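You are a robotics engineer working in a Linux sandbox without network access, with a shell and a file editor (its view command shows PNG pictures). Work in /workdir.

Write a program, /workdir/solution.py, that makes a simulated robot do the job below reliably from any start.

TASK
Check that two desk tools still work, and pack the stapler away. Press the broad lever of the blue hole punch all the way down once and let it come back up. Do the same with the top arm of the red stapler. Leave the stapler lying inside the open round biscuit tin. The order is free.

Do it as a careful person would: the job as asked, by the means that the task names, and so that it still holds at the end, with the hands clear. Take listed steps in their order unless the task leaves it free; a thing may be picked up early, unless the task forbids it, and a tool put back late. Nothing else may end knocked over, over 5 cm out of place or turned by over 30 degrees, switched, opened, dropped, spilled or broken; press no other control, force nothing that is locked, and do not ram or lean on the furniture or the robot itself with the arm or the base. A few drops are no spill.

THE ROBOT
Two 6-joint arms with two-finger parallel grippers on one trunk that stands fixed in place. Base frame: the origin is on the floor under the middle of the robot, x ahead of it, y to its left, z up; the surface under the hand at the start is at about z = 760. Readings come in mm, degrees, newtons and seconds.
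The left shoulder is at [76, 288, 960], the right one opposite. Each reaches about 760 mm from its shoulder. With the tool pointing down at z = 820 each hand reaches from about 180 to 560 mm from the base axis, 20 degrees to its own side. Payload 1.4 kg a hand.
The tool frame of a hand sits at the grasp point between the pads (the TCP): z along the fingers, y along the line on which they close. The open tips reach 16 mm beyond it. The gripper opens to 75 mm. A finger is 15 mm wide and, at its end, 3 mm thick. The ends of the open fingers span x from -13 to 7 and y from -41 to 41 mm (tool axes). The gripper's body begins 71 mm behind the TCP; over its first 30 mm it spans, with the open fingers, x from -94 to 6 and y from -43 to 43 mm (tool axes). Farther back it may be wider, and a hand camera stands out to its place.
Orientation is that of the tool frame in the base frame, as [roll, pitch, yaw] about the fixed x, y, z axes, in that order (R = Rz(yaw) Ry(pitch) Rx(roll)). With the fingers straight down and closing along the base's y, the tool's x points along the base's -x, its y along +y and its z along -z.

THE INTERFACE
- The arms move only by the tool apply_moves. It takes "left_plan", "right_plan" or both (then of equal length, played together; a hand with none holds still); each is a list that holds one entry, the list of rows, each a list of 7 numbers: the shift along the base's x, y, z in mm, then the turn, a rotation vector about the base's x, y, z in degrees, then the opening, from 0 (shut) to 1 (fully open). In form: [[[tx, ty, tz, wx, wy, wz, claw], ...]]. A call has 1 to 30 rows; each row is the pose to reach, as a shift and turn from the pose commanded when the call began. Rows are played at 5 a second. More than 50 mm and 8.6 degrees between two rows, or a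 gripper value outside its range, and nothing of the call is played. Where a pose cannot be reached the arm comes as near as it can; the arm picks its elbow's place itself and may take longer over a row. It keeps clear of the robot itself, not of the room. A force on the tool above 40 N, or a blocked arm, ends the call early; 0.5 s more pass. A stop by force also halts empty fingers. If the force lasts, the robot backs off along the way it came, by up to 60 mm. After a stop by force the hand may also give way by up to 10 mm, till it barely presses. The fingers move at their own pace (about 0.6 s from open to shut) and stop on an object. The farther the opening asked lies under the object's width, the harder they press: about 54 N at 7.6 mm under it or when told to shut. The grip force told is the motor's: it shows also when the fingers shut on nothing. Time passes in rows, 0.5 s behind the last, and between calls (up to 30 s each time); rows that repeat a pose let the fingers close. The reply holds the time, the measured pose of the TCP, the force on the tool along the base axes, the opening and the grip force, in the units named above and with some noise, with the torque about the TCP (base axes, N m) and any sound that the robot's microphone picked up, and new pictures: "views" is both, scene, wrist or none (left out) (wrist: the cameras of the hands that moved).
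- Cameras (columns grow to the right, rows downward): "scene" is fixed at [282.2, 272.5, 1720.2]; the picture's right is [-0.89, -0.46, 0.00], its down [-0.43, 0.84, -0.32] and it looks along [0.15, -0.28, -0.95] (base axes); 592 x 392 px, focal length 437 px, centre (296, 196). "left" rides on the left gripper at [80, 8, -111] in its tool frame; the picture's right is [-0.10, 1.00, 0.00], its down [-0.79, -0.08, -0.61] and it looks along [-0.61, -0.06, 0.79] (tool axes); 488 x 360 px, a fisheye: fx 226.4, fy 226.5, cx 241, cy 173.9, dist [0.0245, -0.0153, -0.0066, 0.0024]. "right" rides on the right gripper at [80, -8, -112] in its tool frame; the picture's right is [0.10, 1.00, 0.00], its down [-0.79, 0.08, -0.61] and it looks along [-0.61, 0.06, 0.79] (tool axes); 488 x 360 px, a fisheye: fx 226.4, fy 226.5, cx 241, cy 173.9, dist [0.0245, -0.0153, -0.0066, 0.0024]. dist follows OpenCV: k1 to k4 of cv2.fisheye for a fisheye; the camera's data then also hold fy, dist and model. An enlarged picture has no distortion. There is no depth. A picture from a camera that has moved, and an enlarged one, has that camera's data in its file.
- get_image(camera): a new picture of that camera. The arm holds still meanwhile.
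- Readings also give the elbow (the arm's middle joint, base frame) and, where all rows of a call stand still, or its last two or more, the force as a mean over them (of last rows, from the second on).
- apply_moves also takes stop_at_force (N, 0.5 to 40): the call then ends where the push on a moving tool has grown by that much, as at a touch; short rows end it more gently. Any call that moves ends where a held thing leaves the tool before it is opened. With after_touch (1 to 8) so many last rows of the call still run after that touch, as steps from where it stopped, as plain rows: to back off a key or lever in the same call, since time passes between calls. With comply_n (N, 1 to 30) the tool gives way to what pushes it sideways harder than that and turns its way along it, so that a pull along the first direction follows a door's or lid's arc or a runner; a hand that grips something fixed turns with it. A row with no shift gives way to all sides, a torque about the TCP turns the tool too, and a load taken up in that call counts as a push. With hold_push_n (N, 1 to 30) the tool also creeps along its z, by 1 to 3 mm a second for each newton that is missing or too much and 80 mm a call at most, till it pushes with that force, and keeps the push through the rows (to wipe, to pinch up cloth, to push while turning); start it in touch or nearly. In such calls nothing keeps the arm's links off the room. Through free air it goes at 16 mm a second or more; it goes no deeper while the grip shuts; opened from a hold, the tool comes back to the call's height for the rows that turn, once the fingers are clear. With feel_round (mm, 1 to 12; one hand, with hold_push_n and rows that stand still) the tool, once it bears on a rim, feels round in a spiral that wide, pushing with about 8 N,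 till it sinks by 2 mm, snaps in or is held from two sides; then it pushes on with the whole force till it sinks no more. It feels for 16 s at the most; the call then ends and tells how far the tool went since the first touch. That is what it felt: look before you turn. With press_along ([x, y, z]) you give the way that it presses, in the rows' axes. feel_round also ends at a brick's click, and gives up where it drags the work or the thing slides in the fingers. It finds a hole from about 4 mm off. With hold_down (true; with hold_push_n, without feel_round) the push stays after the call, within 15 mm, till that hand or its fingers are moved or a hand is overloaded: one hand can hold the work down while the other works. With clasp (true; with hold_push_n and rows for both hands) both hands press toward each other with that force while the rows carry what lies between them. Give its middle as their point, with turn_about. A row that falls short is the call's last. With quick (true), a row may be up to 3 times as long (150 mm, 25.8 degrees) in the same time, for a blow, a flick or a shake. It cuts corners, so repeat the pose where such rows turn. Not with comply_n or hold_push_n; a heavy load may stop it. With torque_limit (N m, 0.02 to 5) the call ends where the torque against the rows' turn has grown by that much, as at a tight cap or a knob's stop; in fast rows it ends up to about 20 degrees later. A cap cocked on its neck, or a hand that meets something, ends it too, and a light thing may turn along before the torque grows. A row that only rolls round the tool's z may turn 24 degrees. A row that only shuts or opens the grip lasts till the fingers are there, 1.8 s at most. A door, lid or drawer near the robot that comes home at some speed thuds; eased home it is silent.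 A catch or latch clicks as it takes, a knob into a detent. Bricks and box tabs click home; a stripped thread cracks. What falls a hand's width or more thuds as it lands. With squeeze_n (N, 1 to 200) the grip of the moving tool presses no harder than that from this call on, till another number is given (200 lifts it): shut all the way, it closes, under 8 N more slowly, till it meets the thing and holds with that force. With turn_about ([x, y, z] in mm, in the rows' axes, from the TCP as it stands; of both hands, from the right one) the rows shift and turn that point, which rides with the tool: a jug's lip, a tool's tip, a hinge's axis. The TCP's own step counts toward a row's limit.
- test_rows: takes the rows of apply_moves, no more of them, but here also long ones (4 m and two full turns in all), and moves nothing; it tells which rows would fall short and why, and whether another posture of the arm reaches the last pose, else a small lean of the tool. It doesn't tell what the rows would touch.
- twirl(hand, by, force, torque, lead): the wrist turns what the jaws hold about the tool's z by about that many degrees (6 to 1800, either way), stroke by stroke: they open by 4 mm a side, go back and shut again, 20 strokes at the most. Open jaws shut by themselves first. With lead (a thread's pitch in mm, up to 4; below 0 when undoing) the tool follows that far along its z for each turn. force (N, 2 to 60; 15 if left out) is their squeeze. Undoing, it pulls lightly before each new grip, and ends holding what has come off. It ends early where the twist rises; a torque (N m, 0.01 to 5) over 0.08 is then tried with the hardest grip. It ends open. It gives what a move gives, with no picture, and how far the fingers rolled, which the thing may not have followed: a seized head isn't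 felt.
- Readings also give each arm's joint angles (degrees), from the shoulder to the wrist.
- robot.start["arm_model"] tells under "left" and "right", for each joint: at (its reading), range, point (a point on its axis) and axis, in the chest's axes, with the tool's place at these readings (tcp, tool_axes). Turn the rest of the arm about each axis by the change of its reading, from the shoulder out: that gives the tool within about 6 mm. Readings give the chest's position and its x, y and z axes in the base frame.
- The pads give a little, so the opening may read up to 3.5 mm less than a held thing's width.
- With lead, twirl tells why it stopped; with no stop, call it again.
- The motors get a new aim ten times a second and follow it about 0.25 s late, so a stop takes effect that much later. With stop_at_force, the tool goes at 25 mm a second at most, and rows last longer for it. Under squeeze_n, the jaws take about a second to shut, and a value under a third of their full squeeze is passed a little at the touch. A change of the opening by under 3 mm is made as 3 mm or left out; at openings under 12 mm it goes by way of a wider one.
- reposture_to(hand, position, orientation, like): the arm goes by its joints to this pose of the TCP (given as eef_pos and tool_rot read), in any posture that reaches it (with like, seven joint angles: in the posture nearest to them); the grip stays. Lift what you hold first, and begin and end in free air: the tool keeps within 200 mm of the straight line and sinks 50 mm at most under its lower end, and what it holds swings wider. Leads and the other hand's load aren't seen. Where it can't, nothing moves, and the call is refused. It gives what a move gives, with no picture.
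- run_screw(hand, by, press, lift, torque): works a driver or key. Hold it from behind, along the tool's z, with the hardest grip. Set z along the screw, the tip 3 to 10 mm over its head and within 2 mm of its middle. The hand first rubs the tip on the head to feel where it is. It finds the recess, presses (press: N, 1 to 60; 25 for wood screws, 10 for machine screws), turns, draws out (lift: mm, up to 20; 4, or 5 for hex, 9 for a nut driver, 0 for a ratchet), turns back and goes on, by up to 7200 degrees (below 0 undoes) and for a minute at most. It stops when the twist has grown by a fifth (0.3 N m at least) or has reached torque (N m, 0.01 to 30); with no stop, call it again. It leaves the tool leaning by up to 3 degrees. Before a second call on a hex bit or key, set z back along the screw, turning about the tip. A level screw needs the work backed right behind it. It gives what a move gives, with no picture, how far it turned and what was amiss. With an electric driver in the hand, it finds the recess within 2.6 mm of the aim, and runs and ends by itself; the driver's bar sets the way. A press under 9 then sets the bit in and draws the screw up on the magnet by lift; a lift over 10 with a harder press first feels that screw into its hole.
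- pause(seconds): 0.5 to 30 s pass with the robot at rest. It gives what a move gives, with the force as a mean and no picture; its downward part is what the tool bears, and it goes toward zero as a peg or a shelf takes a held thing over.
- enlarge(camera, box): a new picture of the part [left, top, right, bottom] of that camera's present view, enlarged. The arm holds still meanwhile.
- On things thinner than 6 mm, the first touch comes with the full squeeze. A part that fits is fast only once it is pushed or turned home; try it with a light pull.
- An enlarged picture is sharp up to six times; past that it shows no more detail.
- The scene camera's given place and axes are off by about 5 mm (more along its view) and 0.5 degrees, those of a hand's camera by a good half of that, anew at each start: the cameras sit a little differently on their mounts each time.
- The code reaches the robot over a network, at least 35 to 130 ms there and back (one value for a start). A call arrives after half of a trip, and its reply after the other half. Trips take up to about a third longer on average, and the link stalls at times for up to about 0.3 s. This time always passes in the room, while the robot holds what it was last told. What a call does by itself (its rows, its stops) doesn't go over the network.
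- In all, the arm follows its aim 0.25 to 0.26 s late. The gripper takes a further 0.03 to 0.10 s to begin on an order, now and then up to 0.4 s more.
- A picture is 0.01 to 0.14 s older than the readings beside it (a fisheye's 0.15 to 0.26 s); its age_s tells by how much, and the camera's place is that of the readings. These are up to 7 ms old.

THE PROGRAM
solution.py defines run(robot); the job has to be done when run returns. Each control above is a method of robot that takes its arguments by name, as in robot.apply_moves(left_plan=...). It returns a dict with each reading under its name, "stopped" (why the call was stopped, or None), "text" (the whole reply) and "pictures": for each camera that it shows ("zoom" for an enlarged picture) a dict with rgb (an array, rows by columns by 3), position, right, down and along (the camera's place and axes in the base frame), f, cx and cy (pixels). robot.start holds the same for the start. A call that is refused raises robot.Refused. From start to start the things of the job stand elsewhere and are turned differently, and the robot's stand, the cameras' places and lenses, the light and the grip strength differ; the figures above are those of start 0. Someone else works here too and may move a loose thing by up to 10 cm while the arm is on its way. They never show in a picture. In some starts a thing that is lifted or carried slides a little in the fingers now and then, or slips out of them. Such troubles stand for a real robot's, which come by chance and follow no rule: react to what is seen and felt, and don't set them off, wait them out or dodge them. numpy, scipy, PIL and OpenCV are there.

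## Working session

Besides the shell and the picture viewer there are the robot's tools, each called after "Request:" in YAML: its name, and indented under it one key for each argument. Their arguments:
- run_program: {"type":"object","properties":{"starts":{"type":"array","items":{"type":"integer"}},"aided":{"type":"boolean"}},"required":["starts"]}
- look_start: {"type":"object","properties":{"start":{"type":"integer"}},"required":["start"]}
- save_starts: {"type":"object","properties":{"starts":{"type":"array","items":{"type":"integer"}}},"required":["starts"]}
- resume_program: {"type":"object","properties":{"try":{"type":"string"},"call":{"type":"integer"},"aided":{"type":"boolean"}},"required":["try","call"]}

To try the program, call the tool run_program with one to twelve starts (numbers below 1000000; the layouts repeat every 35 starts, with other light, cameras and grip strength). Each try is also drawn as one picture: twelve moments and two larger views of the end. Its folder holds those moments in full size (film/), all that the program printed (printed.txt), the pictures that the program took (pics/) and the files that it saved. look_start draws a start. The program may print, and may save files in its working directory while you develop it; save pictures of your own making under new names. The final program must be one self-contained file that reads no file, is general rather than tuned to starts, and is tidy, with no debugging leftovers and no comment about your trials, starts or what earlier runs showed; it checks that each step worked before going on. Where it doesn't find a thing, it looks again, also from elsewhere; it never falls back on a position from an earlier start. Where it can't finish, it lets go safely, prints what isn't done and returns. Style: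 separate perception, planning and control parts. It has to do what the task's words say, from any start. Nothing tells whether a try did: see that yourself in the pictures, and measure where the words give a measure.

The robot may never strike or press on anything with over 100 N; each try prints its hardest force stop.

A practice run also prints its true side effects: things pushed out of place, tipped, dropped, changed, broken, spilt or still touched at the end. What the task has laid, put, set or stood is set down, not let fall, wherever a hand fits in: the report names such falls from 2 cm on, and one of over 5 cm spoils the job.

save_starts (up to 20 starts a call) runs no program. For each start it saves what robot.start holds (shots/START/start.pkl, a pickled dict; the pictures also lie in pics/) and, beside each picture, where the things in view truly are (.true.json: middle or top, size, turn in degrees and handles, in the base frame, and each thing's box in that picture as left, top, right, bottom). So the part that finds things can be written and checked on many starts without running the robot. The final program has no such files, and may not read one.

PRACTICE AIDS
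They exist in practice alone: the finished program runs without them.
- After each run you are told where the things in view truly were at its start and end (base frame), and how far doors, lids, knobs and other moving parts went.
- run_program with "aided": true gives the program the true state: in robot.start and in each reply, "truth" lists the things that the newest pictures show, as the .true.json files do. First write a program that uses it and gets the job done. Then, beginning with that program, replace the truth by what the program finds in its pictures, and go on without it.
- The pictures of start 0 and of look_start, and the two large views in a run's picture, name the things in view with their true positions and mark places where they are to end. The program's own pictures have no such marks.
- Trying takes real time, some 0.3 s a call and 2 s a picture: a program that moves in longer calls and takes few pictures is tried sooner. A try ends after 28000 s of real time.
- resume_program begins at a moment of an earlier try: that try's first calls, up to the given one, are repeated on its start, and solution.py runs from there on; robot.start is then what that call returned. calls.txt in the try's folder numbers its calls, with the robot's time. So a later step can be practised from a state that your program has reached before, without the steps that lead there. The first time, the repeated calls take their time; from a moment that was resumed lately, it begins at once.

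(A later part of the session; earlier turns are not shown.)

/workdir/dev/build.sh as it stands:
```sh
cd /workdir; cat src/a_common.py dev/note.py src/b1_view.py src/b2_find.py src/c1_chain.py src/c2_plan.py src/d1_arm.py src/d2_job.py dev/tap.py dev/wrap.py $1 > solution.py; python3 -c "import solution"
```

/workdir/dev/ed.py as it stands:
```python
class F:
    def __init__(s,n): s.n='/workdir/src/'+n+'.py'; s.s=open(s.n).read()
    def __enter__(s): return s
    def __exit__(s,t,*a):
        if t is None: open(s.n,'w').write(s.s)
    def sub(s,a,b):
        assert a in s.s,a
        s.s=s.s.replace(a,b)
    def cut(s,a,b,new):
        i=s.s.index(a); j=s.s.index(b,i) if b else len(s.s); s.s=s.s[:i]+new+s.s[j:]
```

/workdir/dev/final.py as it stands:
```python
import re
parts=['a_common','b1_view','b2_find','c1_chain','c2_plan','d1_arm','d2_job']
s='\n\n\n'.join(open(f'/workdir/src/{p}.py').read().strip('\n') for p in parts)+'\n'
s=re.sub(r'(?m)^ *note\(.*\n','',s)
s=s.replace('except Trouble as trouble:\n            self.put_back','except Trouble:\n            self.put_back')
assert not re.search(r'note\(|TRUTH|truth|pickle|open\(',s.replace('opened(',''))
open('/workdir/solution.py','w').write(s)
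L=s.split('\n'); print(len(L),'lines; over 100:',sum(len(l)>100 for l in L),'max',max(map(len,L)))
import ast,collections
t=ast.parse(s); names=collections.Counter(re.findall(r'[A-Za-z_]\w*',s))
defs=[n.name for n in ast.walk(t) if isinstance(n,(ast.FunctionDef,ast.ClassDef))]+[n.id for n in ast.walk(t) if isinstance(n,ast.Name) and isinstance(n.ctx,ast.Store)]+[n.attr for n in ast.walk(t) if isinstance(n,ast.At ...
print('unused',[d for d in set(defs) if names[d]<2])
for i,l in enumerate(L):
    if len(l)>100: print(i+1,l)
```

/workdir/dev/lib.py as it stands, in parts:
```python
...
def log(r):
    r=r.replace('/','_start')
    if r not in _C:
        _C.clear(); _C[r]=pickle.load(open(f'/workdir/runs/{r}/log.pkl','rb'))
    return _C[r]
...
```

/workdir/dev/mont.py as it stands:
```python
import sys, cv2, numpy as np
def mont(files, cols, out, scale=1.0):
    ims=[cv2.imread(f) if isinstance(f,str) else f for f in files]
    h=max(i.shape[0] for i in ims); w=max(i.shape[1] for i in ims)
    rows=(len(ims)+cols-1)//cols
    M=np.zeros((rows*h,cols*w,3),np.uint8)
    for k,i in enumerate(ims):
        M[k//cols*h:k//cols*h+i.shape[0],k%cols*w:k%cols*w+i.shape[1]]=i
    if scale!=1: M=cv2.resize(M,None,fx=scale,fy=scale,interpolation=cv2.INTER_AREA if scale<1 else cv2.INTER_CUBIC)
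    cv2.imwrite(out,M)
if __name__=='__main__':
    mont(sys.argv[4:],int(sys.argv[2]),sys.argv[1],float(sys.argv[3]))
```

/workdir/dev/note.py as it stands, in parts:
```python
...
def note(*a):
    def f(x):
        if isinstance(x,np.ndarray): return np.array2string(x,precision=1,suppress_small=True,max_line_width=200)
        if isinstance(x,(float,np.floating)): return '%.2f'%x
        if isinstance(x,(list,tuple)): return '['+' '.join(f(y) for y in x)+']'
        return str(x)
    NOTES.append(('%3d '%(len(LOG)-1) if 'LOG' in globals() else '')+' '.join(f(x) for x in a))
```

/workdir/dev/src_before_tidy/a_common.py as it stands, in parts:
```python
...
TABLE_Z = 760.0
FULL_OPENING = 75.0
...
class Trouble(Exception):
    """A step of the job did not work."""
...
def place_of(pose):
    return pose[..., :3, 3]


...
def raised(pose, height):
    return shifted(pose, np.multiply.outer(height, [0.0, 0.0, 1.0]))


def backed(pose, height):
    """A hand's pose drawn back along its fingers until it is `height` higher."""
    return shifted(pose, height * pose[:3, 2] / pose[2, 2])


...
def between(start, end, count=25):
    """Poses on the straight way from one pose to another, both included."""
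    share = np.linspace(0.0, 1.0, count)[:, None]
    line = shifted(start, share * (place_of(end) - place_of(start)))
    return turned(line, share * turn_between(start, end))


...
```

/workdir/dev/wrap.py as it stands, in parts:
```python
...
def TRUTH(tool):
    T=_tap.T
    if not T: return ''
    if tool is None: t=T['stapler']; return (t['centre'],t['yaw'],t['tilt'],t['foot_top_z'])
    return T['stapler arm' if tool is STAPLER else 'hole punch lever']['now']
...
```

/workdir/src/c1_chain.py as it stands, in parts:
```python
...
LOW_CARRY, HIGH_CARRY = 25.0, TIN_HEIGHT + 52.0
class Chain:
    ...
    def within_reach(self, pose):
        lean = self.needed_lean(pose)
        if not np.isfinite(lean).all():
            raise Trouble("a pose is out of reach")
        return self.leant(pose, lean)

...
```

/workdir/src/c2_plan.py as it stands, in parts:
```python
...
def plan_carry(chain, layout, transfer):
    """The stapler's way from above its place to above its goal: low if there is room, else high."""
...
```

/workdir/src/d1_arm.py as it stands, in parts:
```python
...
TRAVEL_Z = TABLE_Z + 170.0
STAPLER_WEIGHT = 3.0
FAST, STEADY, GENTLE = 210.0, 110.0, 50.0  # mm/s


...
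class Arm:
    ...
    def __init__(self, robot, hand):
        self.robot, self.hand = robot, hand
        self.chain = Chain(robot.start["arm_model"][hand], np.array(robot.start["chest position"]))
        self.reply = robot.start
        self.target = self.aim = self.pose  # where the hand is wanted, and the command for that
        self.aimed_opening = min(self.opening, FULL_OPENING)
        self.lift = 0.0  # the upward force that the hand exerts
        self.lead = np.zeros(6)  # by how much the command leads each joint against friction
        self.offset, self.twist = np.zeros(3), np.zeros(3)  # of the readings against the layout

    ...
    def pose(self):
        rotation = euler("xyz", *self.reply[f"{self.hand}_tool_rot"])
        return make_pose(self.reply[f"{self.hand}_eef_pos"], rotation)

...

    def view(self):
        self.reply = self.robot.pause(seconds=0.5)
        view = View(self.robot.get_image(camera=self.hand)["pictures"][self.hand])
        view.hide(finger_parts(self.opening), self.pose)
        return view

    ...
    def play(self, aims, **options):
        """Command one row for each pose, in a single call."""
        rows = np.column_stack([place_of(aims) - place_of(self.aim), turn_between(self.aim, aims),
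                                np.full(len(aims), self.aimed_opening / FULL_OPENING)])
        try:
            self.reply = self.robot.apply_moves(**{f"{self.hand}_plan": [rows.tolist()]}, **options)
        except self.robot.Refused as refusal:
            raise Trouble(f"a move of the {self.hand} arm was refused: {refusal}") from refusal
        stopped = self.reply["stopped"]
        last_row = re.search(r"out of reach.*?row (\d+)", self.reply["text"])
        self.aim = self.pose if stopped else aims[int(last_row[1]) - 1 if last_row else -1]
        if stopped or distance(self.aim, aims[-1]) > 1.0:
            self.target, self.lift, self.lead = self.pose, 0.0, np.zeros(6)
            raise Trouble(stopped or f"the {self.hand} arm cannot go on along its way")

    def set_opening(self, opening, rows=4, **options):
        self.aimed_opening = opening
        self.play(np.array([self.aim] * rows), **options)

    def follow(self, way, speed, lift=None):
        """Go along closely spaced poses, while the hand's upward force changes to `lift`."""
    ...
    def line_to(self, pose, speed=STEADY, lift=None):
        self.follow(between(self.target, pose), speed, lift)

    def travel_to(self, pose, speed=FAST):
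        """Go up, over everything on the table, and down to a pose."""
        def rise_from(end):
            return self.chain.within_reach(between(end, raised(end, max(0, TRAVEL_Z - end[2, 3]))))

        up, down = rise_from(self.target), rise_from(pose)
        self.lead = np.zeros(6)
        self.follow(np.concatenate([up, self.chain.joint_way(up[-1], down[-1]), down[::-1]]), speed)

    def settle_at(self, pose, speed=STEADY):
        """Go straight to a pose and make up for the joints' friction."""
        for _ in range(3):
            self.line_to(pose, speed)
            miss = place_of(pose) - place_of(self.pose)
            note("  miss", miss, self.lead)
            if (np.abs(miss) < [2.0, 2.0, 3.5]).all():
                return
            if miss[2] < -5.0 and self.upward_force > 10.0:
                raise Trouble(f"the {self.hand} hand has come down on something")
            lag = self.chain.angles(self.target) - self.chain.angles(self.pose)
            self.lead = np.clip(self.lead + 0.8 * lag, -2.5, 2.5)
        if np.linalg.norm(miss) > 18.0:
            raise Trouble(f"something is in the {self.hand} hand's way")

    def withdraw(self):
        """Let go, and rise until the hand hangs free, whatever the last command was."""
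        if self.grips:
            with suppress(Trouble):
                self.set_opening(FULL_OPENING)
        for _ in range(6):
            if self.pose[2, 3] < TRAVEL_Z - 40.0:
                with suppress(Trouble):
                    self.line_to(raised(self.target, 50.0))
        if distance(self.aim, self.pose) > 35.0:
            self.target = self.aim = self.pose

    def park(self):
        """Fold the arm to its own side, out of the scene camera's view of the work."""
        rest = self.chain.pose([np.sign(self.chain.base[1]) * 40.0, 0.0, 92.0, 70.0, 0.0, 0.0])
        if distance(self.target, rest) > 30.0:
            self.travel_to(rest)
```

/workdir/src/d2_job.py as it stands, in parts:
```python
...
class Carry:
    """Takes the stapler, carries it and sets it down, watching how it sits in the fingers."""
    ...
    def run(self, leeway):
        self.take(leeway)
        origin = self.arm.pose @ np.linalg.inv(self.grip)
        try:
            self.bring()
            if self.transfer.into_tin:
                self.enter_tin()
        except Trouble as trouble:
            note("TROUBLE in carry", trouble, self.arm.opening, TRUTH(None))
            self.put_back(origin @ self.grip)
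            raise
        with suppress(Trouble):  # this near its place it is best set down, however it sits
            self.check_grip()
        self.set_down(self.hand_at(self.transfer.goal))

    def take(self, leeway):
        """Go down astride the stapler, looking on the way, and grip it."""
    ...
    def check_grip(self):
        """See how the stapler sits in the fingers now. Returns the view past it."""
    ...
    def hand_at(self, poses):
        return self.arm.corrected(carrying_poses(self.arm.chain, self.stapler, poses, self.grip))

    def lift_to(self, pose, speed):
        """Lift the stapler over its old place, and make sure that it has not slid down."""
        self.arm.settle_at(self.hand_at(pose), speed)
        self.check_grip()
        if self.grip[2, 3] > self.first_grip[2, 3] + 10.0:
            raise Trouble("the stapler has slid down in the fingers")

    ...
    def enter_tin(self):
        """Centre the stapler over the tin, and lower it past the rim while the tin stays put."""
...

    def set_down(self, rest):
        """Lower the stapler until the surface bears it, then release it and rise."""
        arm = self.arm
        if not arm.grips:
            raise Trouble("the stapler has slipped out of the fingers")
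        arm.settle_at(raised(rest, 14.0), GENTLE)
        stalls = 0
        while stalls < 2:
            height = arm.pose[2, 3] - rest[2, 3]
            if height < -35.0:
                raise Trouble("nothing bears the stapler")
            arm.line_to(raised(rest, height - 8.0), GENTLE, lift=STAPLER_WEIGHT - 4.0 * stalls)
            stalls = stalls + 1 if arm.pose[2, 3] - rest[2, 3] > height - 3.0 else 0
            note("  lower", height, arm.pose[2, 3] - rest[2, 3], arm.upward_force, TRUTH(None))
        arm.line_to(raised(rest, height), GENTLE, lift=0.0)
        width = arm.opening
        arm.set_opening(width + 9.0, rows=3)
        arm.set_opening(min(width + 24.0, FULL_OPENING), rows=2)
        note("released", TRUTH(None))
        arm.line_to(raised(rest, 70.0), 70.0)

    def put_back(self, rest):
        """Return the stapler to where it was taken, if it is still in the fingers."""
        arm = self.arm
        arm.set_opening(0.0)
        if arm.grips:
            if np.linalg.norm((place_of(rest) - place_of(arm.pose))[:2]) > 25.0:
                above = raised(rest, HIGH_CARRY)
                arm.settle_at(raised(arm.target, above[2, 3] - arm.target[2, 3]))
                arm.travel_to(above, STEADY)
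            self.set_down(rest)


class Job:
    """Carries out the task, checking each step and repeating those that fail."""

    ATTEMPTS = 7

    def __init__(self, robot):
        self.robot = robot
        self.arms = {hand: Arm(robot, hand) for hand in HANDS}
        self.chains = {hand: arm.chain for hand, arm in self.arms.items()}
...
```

```bash
cd /workdir; cat src/b1_view.py | grep -v "^ *note("; cat dev/lib.py dev/hook1.py
```

```text
# =============================================================================
# Perception
# =============================================================================

class View:
    """A picture with its camera model and colour classes."""

    def __init__(self, picture):
        self.origin = np.array(picture["position"], float)
        self.axes = np.array([picture[name] for name in ("right", "down", "along")], float)
        self.focal = np.array([picture["f"], picture.get("fy", picture["f"])])
        self.centre = np.array([picture["cx"], picture["cy"]]) - 0.5
        self.fisheye = picture.get("model") == "fisheye"
        if self.fisheye:
            self.angles = np.linspace(0.0, 1.7, 200)
            self.radii = self.angles * np.polyval([*picture["dist"][::-1], 1.0], self.angles**2)
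        self.rgb = cv2.GaussianBlur(np.asarray(picture["rgb"], np.float32) / 255, (0, 0), 0.8)
        self.size = np.array(self.rgb.shape[1::-1])
        self.hidden = np.zeros(self.rgb.shape[:2], bool)
        self.contrast = cv2.morphologyEx(np.sqrt(self.rgb), cv2.MORPH_GRADIENT, disc(2)).sum(-1)

        hue, saturation, self.brightness = cv2.split(cv2.cvtColor(self.rgb, cv2.COLOR_RGB2HSV))
        hue, chroma = wrapped(hue), saturation * self.brightness
        self.masks = {
            "red": (hue > -25) & (hue < 11) & (saturation > 0.3) & (chroma > 0.12),
            "blue": (hue > -165) & (hue < -105) & (saturation > 0.18) & (chroma > 0.07),
            "wood": (hue >= 11) & (hue < 38) & (saturation > 0.5) & (chroma > 0.1),
        }

    def pixels(self, points):
        local = (np.asarray(points) - self.origin) @ self.axes.T
        if not self.fisheye:
            return self.centre + self.focal * local[..., :2] / local[..., 2:]
        angle = np.arctan2(np.linalg.norm(local[..., :2], axis=-1), local[..., 2])
        radius = np.interp(angle, self.angles, self.radii)
        return self.centre + self.focal * unit(local[..., :2]) * radius[..., None]

    def rays(self, pixels):
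        flat = (np.asarray(pixels, float) - self.centre) / self.focal
        radius = np.linalg.norm(flat, axis=-1, keepdims=True)
        angle = np.interp(radius, self.radii, self.angles) if self.fisheye else np.arctan(radius)
        return np.concatenate([unit(flat) * np.sin(angle), np.cos(angle)], -1) @ self.axes

    def at_height(self, pixels, height):
        """Where the pixels' rays meet the level `height` above the table."""
        rays = self.rays(pixels)
        drop = TABLE_Z + height - self.origin[2]
        return self.origin + rays * drop / np.minimum(rays[..., 2:], -0.02)

    def sample(self, image, points, outside=0.0):
        """The values of an image of this view at points in the room."""
        pixels = np.moveaxis(self.pixels(points), -1, 0)[::-1]
        return ndimage.map_coordinates(np.asarray(image, np.float32), pixels, order=1, cval=outside)

    def colours(self, points):
        return np.stack([self.sample(plane, points) for plane in cv2.split(self.rgb)], -1)

    def shows(self, points):
        return self.sample(self.hidden, points, outside=1.0) == 0.0

    def crisp(self, border):
        """Those pixels of a border that lie on an edge, and not where a colour fades into glare."""
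        contrast = ndimage.map_coordinates(self.contrast, border.T[::-1], order=1)
        return border[contrast >= 0.4 * np.percentile([0.0, *contrast], 60)]

    def scale_at(self, point):
        """Pixels per mm."""
        return self.focal[0] / np.linalg.norm(point - self.origin)

    def hide(self, parts, pose):
        """Leave out the pixels in which known convex parts block the view."""
        self.hidden |= grown(silhouette(self, parts, pose), 6)


def disc(radius):
    return cv2.getStructuringElement(cv2.MORPH_ELLIPSE, (2 * int(radius) + 1,) * 2)


def opened(mask, radius):
    return cv2.morphologyEx(mask.astype(np.uint8), cv2.MORPH_OPEN, disc(radius)) > 0


def closed(mask, radius):
    return ~opened(~mask, radius)


def grown(mask, radius):
    return cv2.dilate(mask.astype(np.uint8), disc(radius)) > 0


def without_specks(mask, least_area):
    labels, _ = ndimage.label(mask)
    return mask & (np.bincount(labels.ravel())[labels] >= least_area)


def border_pixels(mask, usable, most=250):
    """Points halfway between usable pixels inside and outside a mask."""
    across = np.argwhere((mask[:, 1:] != mask[:, :-1]) & usable[:, 1:]) + [0.0, 0.5]
    down = np.argwhere((mask[1:] != mask[:-1]) & usable[1:]) + [0.5, 0.0]
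    points = np.concatenate([across, down])[:, ::-1]
    return np.random.default_rng(0).permutation(points)[:most]


def mirrored(half):
    half = np.array(half, float)
    return np.concatenate([half, half * [1, -1, 1]])


def slab(length, width, radius, height):
    """Corners of a plate with rounded corners that lies on the table."""
    arc = np.radians([0, 45, 90])
    corner = np.column_stack([np.cos(arc), np.sin(arc)]) * radius + [length / 2, width / 2] - radius
    return mirrored([(side * x, y, z) for x, y in corner for side in (1, -1) for z in (1, height)])


def outline_gaps(parts, pose, origin, rays):
    """How far each ray passes outside (+) or inside (-) the outline of convex parts."""
    reach = np.linalg.norm(transform(pose, parts[0]).mean(0) - origin)
    gaps = []
    for part in parts:
        corners = transform(pose, part) - origin
        ahead = unit(unit(corners).mean(0))
        side = unit(np.cross(ahead, np.eye(3)[np.abs(ahead).argmin()]))
        flat = corners @ np.array([side, np.cross(ahead, side)]).T / (corners @ ahead)[:, None]
        ring = corners[cv2.convexHull(flat.astype(np.float32), returnPoints=False)[:, 0]]
        gaps.append((rays @ unit(np.cross(np.roll(ring, -1, 0), ring)).T).max(1))
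    return reach * np.min(gaps, axis=0)


def silhouette(view, parts, pose):
    """The pixels that convex parts cover."""
    mask = np.zeros(view.size[::-1], np.uint8)
    for part in parts:
        corners = transform(pose, part)
        points = ((corners + corners[:, None]) / 2).reshape(-1, 3)
        cv2.fillConvexPoly(mask, cv2.convexHull(view.pixels(points).round().astype(np.int32)), 1)
    return mask > 0


def finger_sections(opening):
    """Corners of cuts through the two fingers from tip to root, in the tool frame."""
    cuts = [(15, -8, 3), (-3, -17, 6), (-20, -28, 12), (-40, -45, 20), (-60, -90, 26)]
    return np.array([[[(x, side * (opening / 2 + y), z) for x in (back, 7) for y in (0, thickness)]
                      for z, back, thickness in cuts] for side in (1, -1)])


def finger_parts(opening):
    sections = finger_sections(opening)
    return np.concatenate([sections[:, :-1], sections[:, 1:]], axis=2).reshape(-1, 8, 3)

import sys,pickle,glob; sys.path.insert(0,'/workdir'); sys.path.insert(0,'/workdir/dev')
from solution import *
import solution as S
from mont import mont
np.set_printoptions(precision=1,suppress=True,linewidth=200)
_C={}
def log(r):
    r=r.replace('/','_start')
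    if r not in _C:
        _C.clear(); _C[r]=pickle.load(open(f'/workdir/runs/{r}/log.pkl','rb'))
    return _C[r]
def hand_view(e):
    h=e['args']['camera']; o=e['o']; v=View(o['pictures'][h]); T=make_pose(o[h+'_eef_pos'],euler('xyz',*o[h+'_tool_rot']))
    v.hide(finger_parts(o[h+'_opening']),T); return v,T
def draw(v,*masks):
    im=(v.rgb[...,::-1]*255).astype(np.uint8).copy()
    for m,c in zip(masks,[(0,255,0),(255,255,0),(0,255,255),(255,0,255)]):
        if m is not None: cv2.drawContours(im,cv2.findContours(m.astype(np.uint8),1,1)[0],-1,c)
    return im

_bring=Carry.bring; _state={'n':0,'tin':0}
def _topple(self):
    _state['n']+=1
    if _state['n']>1: return _bring(self)
    arm=self.arm; arm.lift=0.0
    arm.set_opening(75.0); p=raised(arm.target,24.0); arm.line_to(p,GENTLE)
    side=self.layout.stapler.pose[:3,1]; side=side*np.sign(side@(place_of(p)-place_of(self.layout.punch.pose)))
    arm.line_to(shifted(p,side*62.0),STEADY)
    raise Trouble('toppled on purpose')
Carry.bring=_topple
Job.press=lambda self,kind,leeway: True
```

```bash
cd /workdir/dev; python3 - <<'EOF'
from lib import *
L=log('031/4070')
print(L[133]['T']['stapler'], L[133]['T']['stapler arm'])
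ims=[]
for i,e in enumerate(L[130:153],130):
    for k,p in e['o']['pictures'].items():
        print(i,k,p['rgb'].shape)
        ims.append(cv2.resize(np.asarray(p['rgb'])[...,::-1].astype(np.uint8),(488,360)))
mont(ims[:9],3,'m1.png',1)
EOF
```

```text
{'name': 'stapler', 'centre': [403.0, -45.0, 800.0], 'size': [150.0, 38.0, 32.0], 'yaw': -74.0, 'tilt': 170, 'foot_top_z': [771.0, 829.0]} {'name': 'stapler arm', 'centre': [400.0, -43.0, 775.0], 'handles': [[387.0, -2.0, 767.0]], 'moves': 'turns', 'axis': [0.95, 0.28, -0.1], 'pivot': [417.0, -100.0, 783.0], 'now': -0.0, 'shut_open': [0.0, 9.0]}
132 scene (392, 592, 3)
133 zoom (392, 592, 3)
136 left (360, 488, 3)
139 left (360, 488, 3)
142 left (360, 488, 3)
146 right (360, 488, 3)
149 right (360, 488, 3)
152 right (360, 488, 3)
```

View /workdir/dev/m1.png

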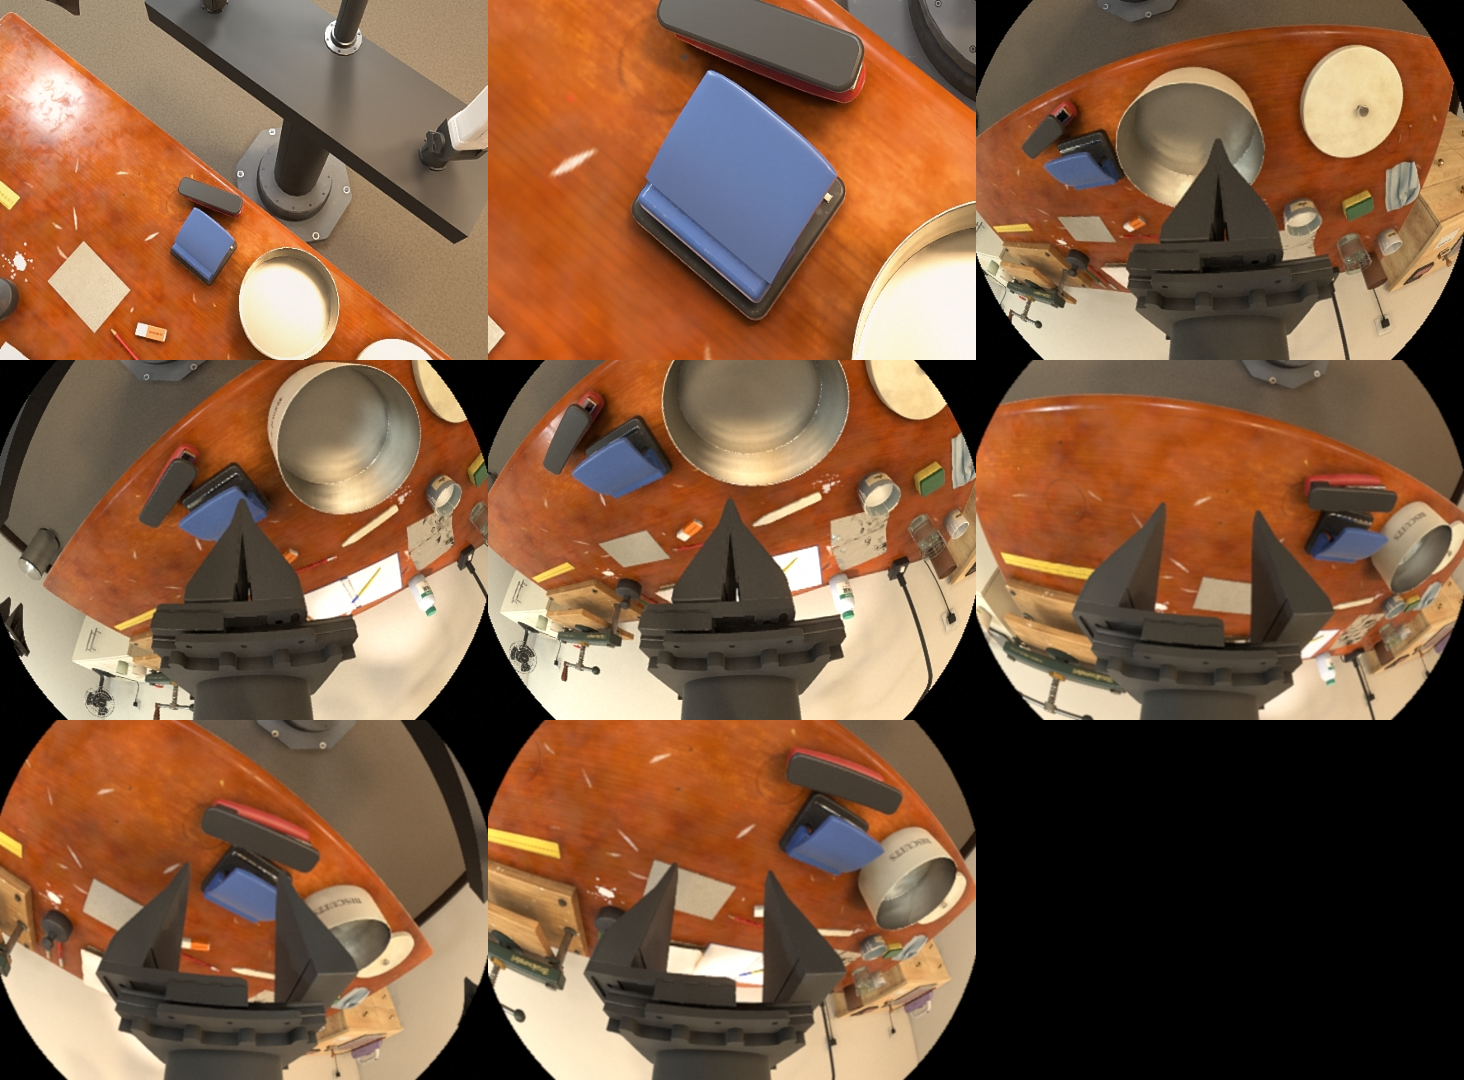

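```bash
cd /workdir/dev; python3 - <<'EOF'
import glob,re,numpy as np
for run in ('015','018','028','031'):
    M=[];Ld=[];third=[]
    for f in sorted(glob.glob(f'../runs/{run}_*/notes.txt')):
        k=0
        for l in open(f):
            if ' miss ' in l:
                v=[float(x) for x in re.findall(r'-?\d+\.\d*',l)]; M.append(v[:3]); Ld.append(v[3:9]); k+=1
                if k%3==0: third.append(np.linalg.norm(v[:3]))
            else: k=0
    M=np.array(M);Ld=np.array(Ld)
    print(run,len(M),'saturated',(np.abs(Ld)>=2.5).sum(0),'miss pct',np.percentile(np.linalg.norm(M,axis=1),[50,90,99,100]).round(1),'third',np.sort(third)[-5:].round(1))
EOF
grep -l "left the tool" ../runs/*/printed.txt; ls -d ../runs/0* | wc -l; grep -h "TROUBLE in carry" ../runs/*/notes.txt | cut -c1-60,125-260
```

```text
015 273 saturated [0 0 0 0 0 0] miss pct [ 2.8  7.1 14.3 18.1] third [5.7 6.7 6.7 7.7 7.9]
018 432 saturated [0 0 0 0 0 0] miss pct [ 2.8  8.1 16.9 23. ] third [ 7.3  7.5  7.8  8.4 11.2]
028 129 saturated [0 0 0 0 0 0] miss pct [ 2.3  5.1  9.5 10.4] third [1.9 2.8 3.1 5.8 9.9]
031 117 saturated [ 0 23 28 22  5  0] miss pct [ 5.7 17.4 23.8 27.8] third [11.5 12.6 13.9 21.7 23.2]
../runs/010_start17/printed.txt
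../runs/011_start17/printed.txt
../runs/012_start42/printed.txt
../runs/016_start46/printed.txt
../runs/017_start74/printed.txt
../runs/018_start75/printed.txt
../runs/031_start4070/printed.txt
120
137 TROUBLE in carry the stapler does not sit well in the fi
188 TROUBLE in carry the stapler does not sit well in the fi
230 TROUBLE in carry the stapler does not sit well in the fi
271 TROUBLE in carry the stapler does not sit well in the fi
129 TROUBLE in carry the left arm stopped: stopped in row 5  now the measured one 0.00 [[407.00 -171.00 776.00] -78.00 0 [760.00 792.00]]
 24 TROUBLE in carry toppled on purpose 74.50 [[388.00 -254.
 24 TROUBLE in carry toppled on purpose 74.50 [[567.00 -219.
126 TROUBLE in carry the right arm stopped: stopped in row 7is now the measured one 41.60 [[513.00 -275.00 779.00] 58.00 91 [759.00 798.00]]
 24 TROUBLE in carry toppled on purpose 75.00 [[431.00 -284.
107 TROUBLE in carry the stapler has slid down in the finger
 25 TROUBLE in carry toppled on purpose 74.50 [[412.00 -268.
 92 TROUBLE in carry the stapler has slid down in the finger
106 TROUBLE in carry the stapler has slid down in the finger
142 TROUBLE in carry the stapler has slid down in the finger
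206 TROUBLE in carry the right arm stopped: out of reach 44.
 69 TROUBLE in carry on purpose, inside the tin 35.20 [[425.
 86 TROUBLE in carry on purpose, inside the tin 34.90 [[501.
 49 TROUBLE in carry on purpose, inside the tin 35.30 [[396.
 27 TROUBLE in carry toppled on purpose 74.90 [[439.00 -158.
 42 TROUBLE in carry toppled on purpose 74.40 [[399.00 -301.
 27 TROUBLE in carry toppled on purpose 74.30 [[404.00 -174.
 94 TROUBLE in carry the left arm stopped: stopped in row 7  now the measured one 41.80 [[376.00 -152.00 779.00] 122.00 91 [759.00 798.00]]
 29 TROUBLE in carry toppled on purpose 74.60 [[374.00 -258.
 86 TROUBLE in carry the right arm stopped: stopped in row 8is now the measured one 0.00 [[525.00 -247.00 776.00] -33.00 0 [760.00 792.00]]
 85 TROUBLE in carry the stapler has slid down in the finger
 98 TROUBLE in carry something is in the right hand's way 35
129 TROUBLE in carry stopped in row 8 (left hand): the held 0.00 [[400.00 -68.00 821.00] -80.00 158 [778.00 865.00]]
```

```bash
cd /workdir; cat > solution.py <<'EOF'
def run(robot):
    s=robot.start; print(s["right_eef_pos"], s["right_tool_rot"])
    for zs in ([20,40,60,80],[-10,-20,-30]):
        r=robot.apply_moves(right_plan=[[[0,0,z,0,0,0,13/75] for z in zs]])
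        print(zs[-1], r["right_eef_pos"], r["right_tool_rot"], r["right_force"])
EOF
```

```text
(no output)
```

Request:
resume_program:
  try: "025_start30"
  call: 25

```text
start 30: the program ran to its end; ended at 33 s after 2 calls; force stops 1, the hardest at 40 N; side effects: none; picture: runs/032_start30/film.png
truly, at the start (base frame, mm): hole punch lever middle [480.0, -100.0, 818.0], turned to -0.0 degrees (shut 0.0, open 16.0); stapler arm middle [405.0, -352.0, 801.0], turned to -0.0 degrees (shut 0.0, open 9.0); stapler middle [405.0, -353.0, 776.0], turned 84.0 degrees; biscuit tin middle [444.0, 80.0, 802.0], turned -95.0 degrees; lid middle [470.0, 380.0, 777.0], turned -90.0 degrees; hole punch middle [490.0, -100.0, 779.0], turned -90.0 degrees
truly, at the end (base frame, mm): hole punch lever middle [480.0, -100.0, 818.0], turned to -0.0 degrees (shut 0.0, open 16.0); stapler arm middle [405.0, -352.0, 801.0], turned to -0.0 degrees (shut 0.0, open 9.0); stapler middle [405.0, -353.0, 776.0], turned 84.0 degrees; biscuit tin middle [444.0, 80.0, 802.0], turned -95.0 degrees; hole punch middle [490.0, -100.0, 779.0], turned -90.0 degrees; eraser middle [680.0, -90.0, 766.0], turned -65.0 degrees; lid middle [470.0, 380.0, 777.0], turned -90.0 degrees; pencil middle [735.0, -75.0, 764.0], turned -96.0 degrees; grey board middle [695.0, -255.0, 761.0], turned -4.0 degrees; bone folder middle [705.0, 102.0, 763.0], turned -78.0 degrees
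truly, parts that move: hole punch lever turns from 0 (shut) to 16 (open) degrees: -0 at the start, -0 to 3.3 on the way, -0 at the end; stapler arm turns from 0 (shut) to 9 (open) degrees: -0 at the start, -0 to -0 on the way, -0 at the end
[453.4, -87.6, 850.8] [179.1, 16.0, -152.0]
80 [447.6, -91.6, 903.1] [179.2, 12.7, -151.9] [-1.4, -0.4, -2.8]
-30 [448.8, -90.1, 881.0] [179.2, 13.6, -151.9] [5.3, 3.3, 0.6]
```

```bash
cd /workdir; python3 dev/final.py
```

```text
1341 lines; over 100: 0 max 100
unused []
```

```bash
cd /workdir/dev; python3 - <<'EOF'
from ed import *
with F('a_common') as f:
    f.sub('''def backed(pose, height):''','''def at_level(pose, z):
    return raised(pose, z - pose[2, 3])


def backed(pose, height):''')
with F('d1_arm') as f:
    f.sub('''        self.aimed_opening = min(self.opening, FULL_OPENING)
''','''        self.aim_known = True  # a halt leaves the command somewhere near the hand
        self.aimed_opening = min(self.opening, FULL_OPENING)
''')
    f.sub('''            self.target, self.lift, self.lead = self.pose, 0.0, np.zeros(6)
            raise Trouble(stopped or f"the {self.hand} arm cannot go on along its way")
''','''            self.target, self.lift, self.lead, self.aim_known = self.pose, 0.0, np.zeros(6), False
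            raise Trouble(stopped or f"the {self.hand} arm cannot go on along its way")

    def regain_aim(self):
        """After a halt, take the command to lie where the hand now hangs free."""
        if not self.aim_known:
            self.target, self.aim, self.aim_known = self.pose, self.pose, True
''')
    f.sub('''            return self.chain.within_reach(between(end, raised(end, max(0, TRAVEL_Z - end[2, 3]))))
''','''            return self.chain.within_reach(between(end, at_level(end, max(TRAVEL_Z, end[2, 3]))))
''')
    f.sub('''down[::-1]]), speed)
''','''down[::-1]]), speed)
        self.regain_aim()
''')
    f.sub('''            self.lead = np.clip(self.lead + 0.8 * lag, -2.5, 2.5)
''','''            self.lead += 0.8 * lag
            self.lead /= max(1.0, np.abs(self.lead).max() / GREATEST_LEAD)
''')
    f.sub('''STAPLER_WEIGHT = 3.0
''','''STAPLER_WEIGHT = 3.0
GREATEST_LEAD = 3.5
''')
    f.cut('''    def withdraw(self):''','''    def park(self):''','''    def set_down(self):
        """Lower the stapler until something bears it, then release it and rise."""
        stalls = 0
        while stalls < 2:
            level = self.pose[2, 3]
            if not self.grips:
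                raise Trouble("the stapler has slipped out of the fingers")
            if level < TABLE_Z + self.offset[2]:
                raise Trouble("nothing bears the stapler")
            self.line_to(at_level(self.target, level - 8.0), GENTLE, STAPLER_WEIGHT - 4.0 * stalls)
            stalls = stalls + 1 if self.pose[2, 3] > level - 3.0 else 0
            note("  lower", level, self.pose[2, 3], self.upward_force, TRUTH(None))
        self.line_to(at_level(self.target, level), GENTLE, lift=0.0)
        width = self.opening
        self.set_opening(min(width + 9.0, FULL_OPENING), rows=3)
        self.set_opening(min(width + 24.0, FULL_OPENING), rows=2)
        note("released", TRUTH(None))
        self.line_to(raised(self.target, 70.0), 70.0)

    def withdraw(self):
        """Set down what the hand holds, and rise until it hangs free."""
        if self.grips:
            with suppress(Trouble):
                self.set_down()
        if self.grips:
            with suppress(Trouble):
                self.set_opening(FULL_OPENING)
        for _ in range(6):
            if self.pose[2, 3] < TRAVEL_Z - 40.0:
                with suppress(Trouble):
                    self.line_to(raised(self.target, 50.0))
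        self.regain_aim()

''')
with F('d2_job') as f:
    f.sub('''                self.enter_tin()
        except''','''                self.enter_tin()
            with suppress(Trouble):  # this near its place it is best set down, however it sits
                self.check_grip()
                self.arm.settle_at(raised(self.hand_at(self.transfer.goal), 14.0), GENTLE)
            self.arm.set_down()
        except''')
    f.sub('''            raise
        with suppress(Trouble):  # this near its place it is best set down, however it sits
            self.check_grip()
        self.set_down(self.hand_at(self.transfer.goal))
''','''            raise
''')
    f.cut('''    def set_down(self, rest):''','''class Job:''','''    def put_back(self, rest):
        """Return the stapler to where it was taken, if it is still in the fingers."""
        arm = self.arm
        arm.wait(1.5)  # fingers that have lost it shut meanwhile
        if arm.grips:
            if np.linalg.norm((place_of(rest) - place_of(arm.pose))[:2]) > 25.0:
                above = raised(rest, HIGH_CARRY)
                arm.settle_at(at_level(arm.target, above[2, 3]))
                arm.travel_to(above, STEADY)
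            arm.settle_at(raised(rest, 14.0), GENTLE)
            arm.set_down()


''')
with F('d1_arm') as f:
    f.sub('''    def view(self):
        self.reply = self.robot.pause(seconds=0.5)
''','''    def wait(self, seconds):
        self.reply = self.robot.pause(seconds=seconds)

    def view(self):
        self.wait(0.5)
''')
EOF
cat > hook7.py <<'EOF'

_bring=Carry.bring; _state={'n':0}
def _drop(self):
    if not self.transfer.into_tin or _state['n']: return _bring(self)
    _state['n']+=1
    arm=self.arm; rng=np.random.default_rng(int(abs(arm.pose[0,3])*10))
    way = plan_carry(arm.chain, self.layout, self.transfer)
    self.lift_to(raised(self.layout.stapler.pose, LOW_CARRY), GENTLE)
    k=rng.integers(-6,12)
    arm.line_to(self.hand_at(raised(way[0],min(k,0)*12.0)))
    if k>1: arm.follow(self.hand_at(way[:k]), STEADY)
    note('DROP',k,TRUTH(None))
    w=arm.opening
    arm.set_opening(0.0,rows=10,squeeze_n=1)
    arm.set_opening(w+5,rows=4)
    raise Trouble('dropped on purpose')
Carry.bring=_drop
Job.press=lambda self,kind,leeway: True
Job.ATTEMPTS=4
EOF
cd ..; python3 dev/final.py; sh dev/build.sh dev/hook7.py
```

```text
1359 lines; over 100: 0 max 100
unused []
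```

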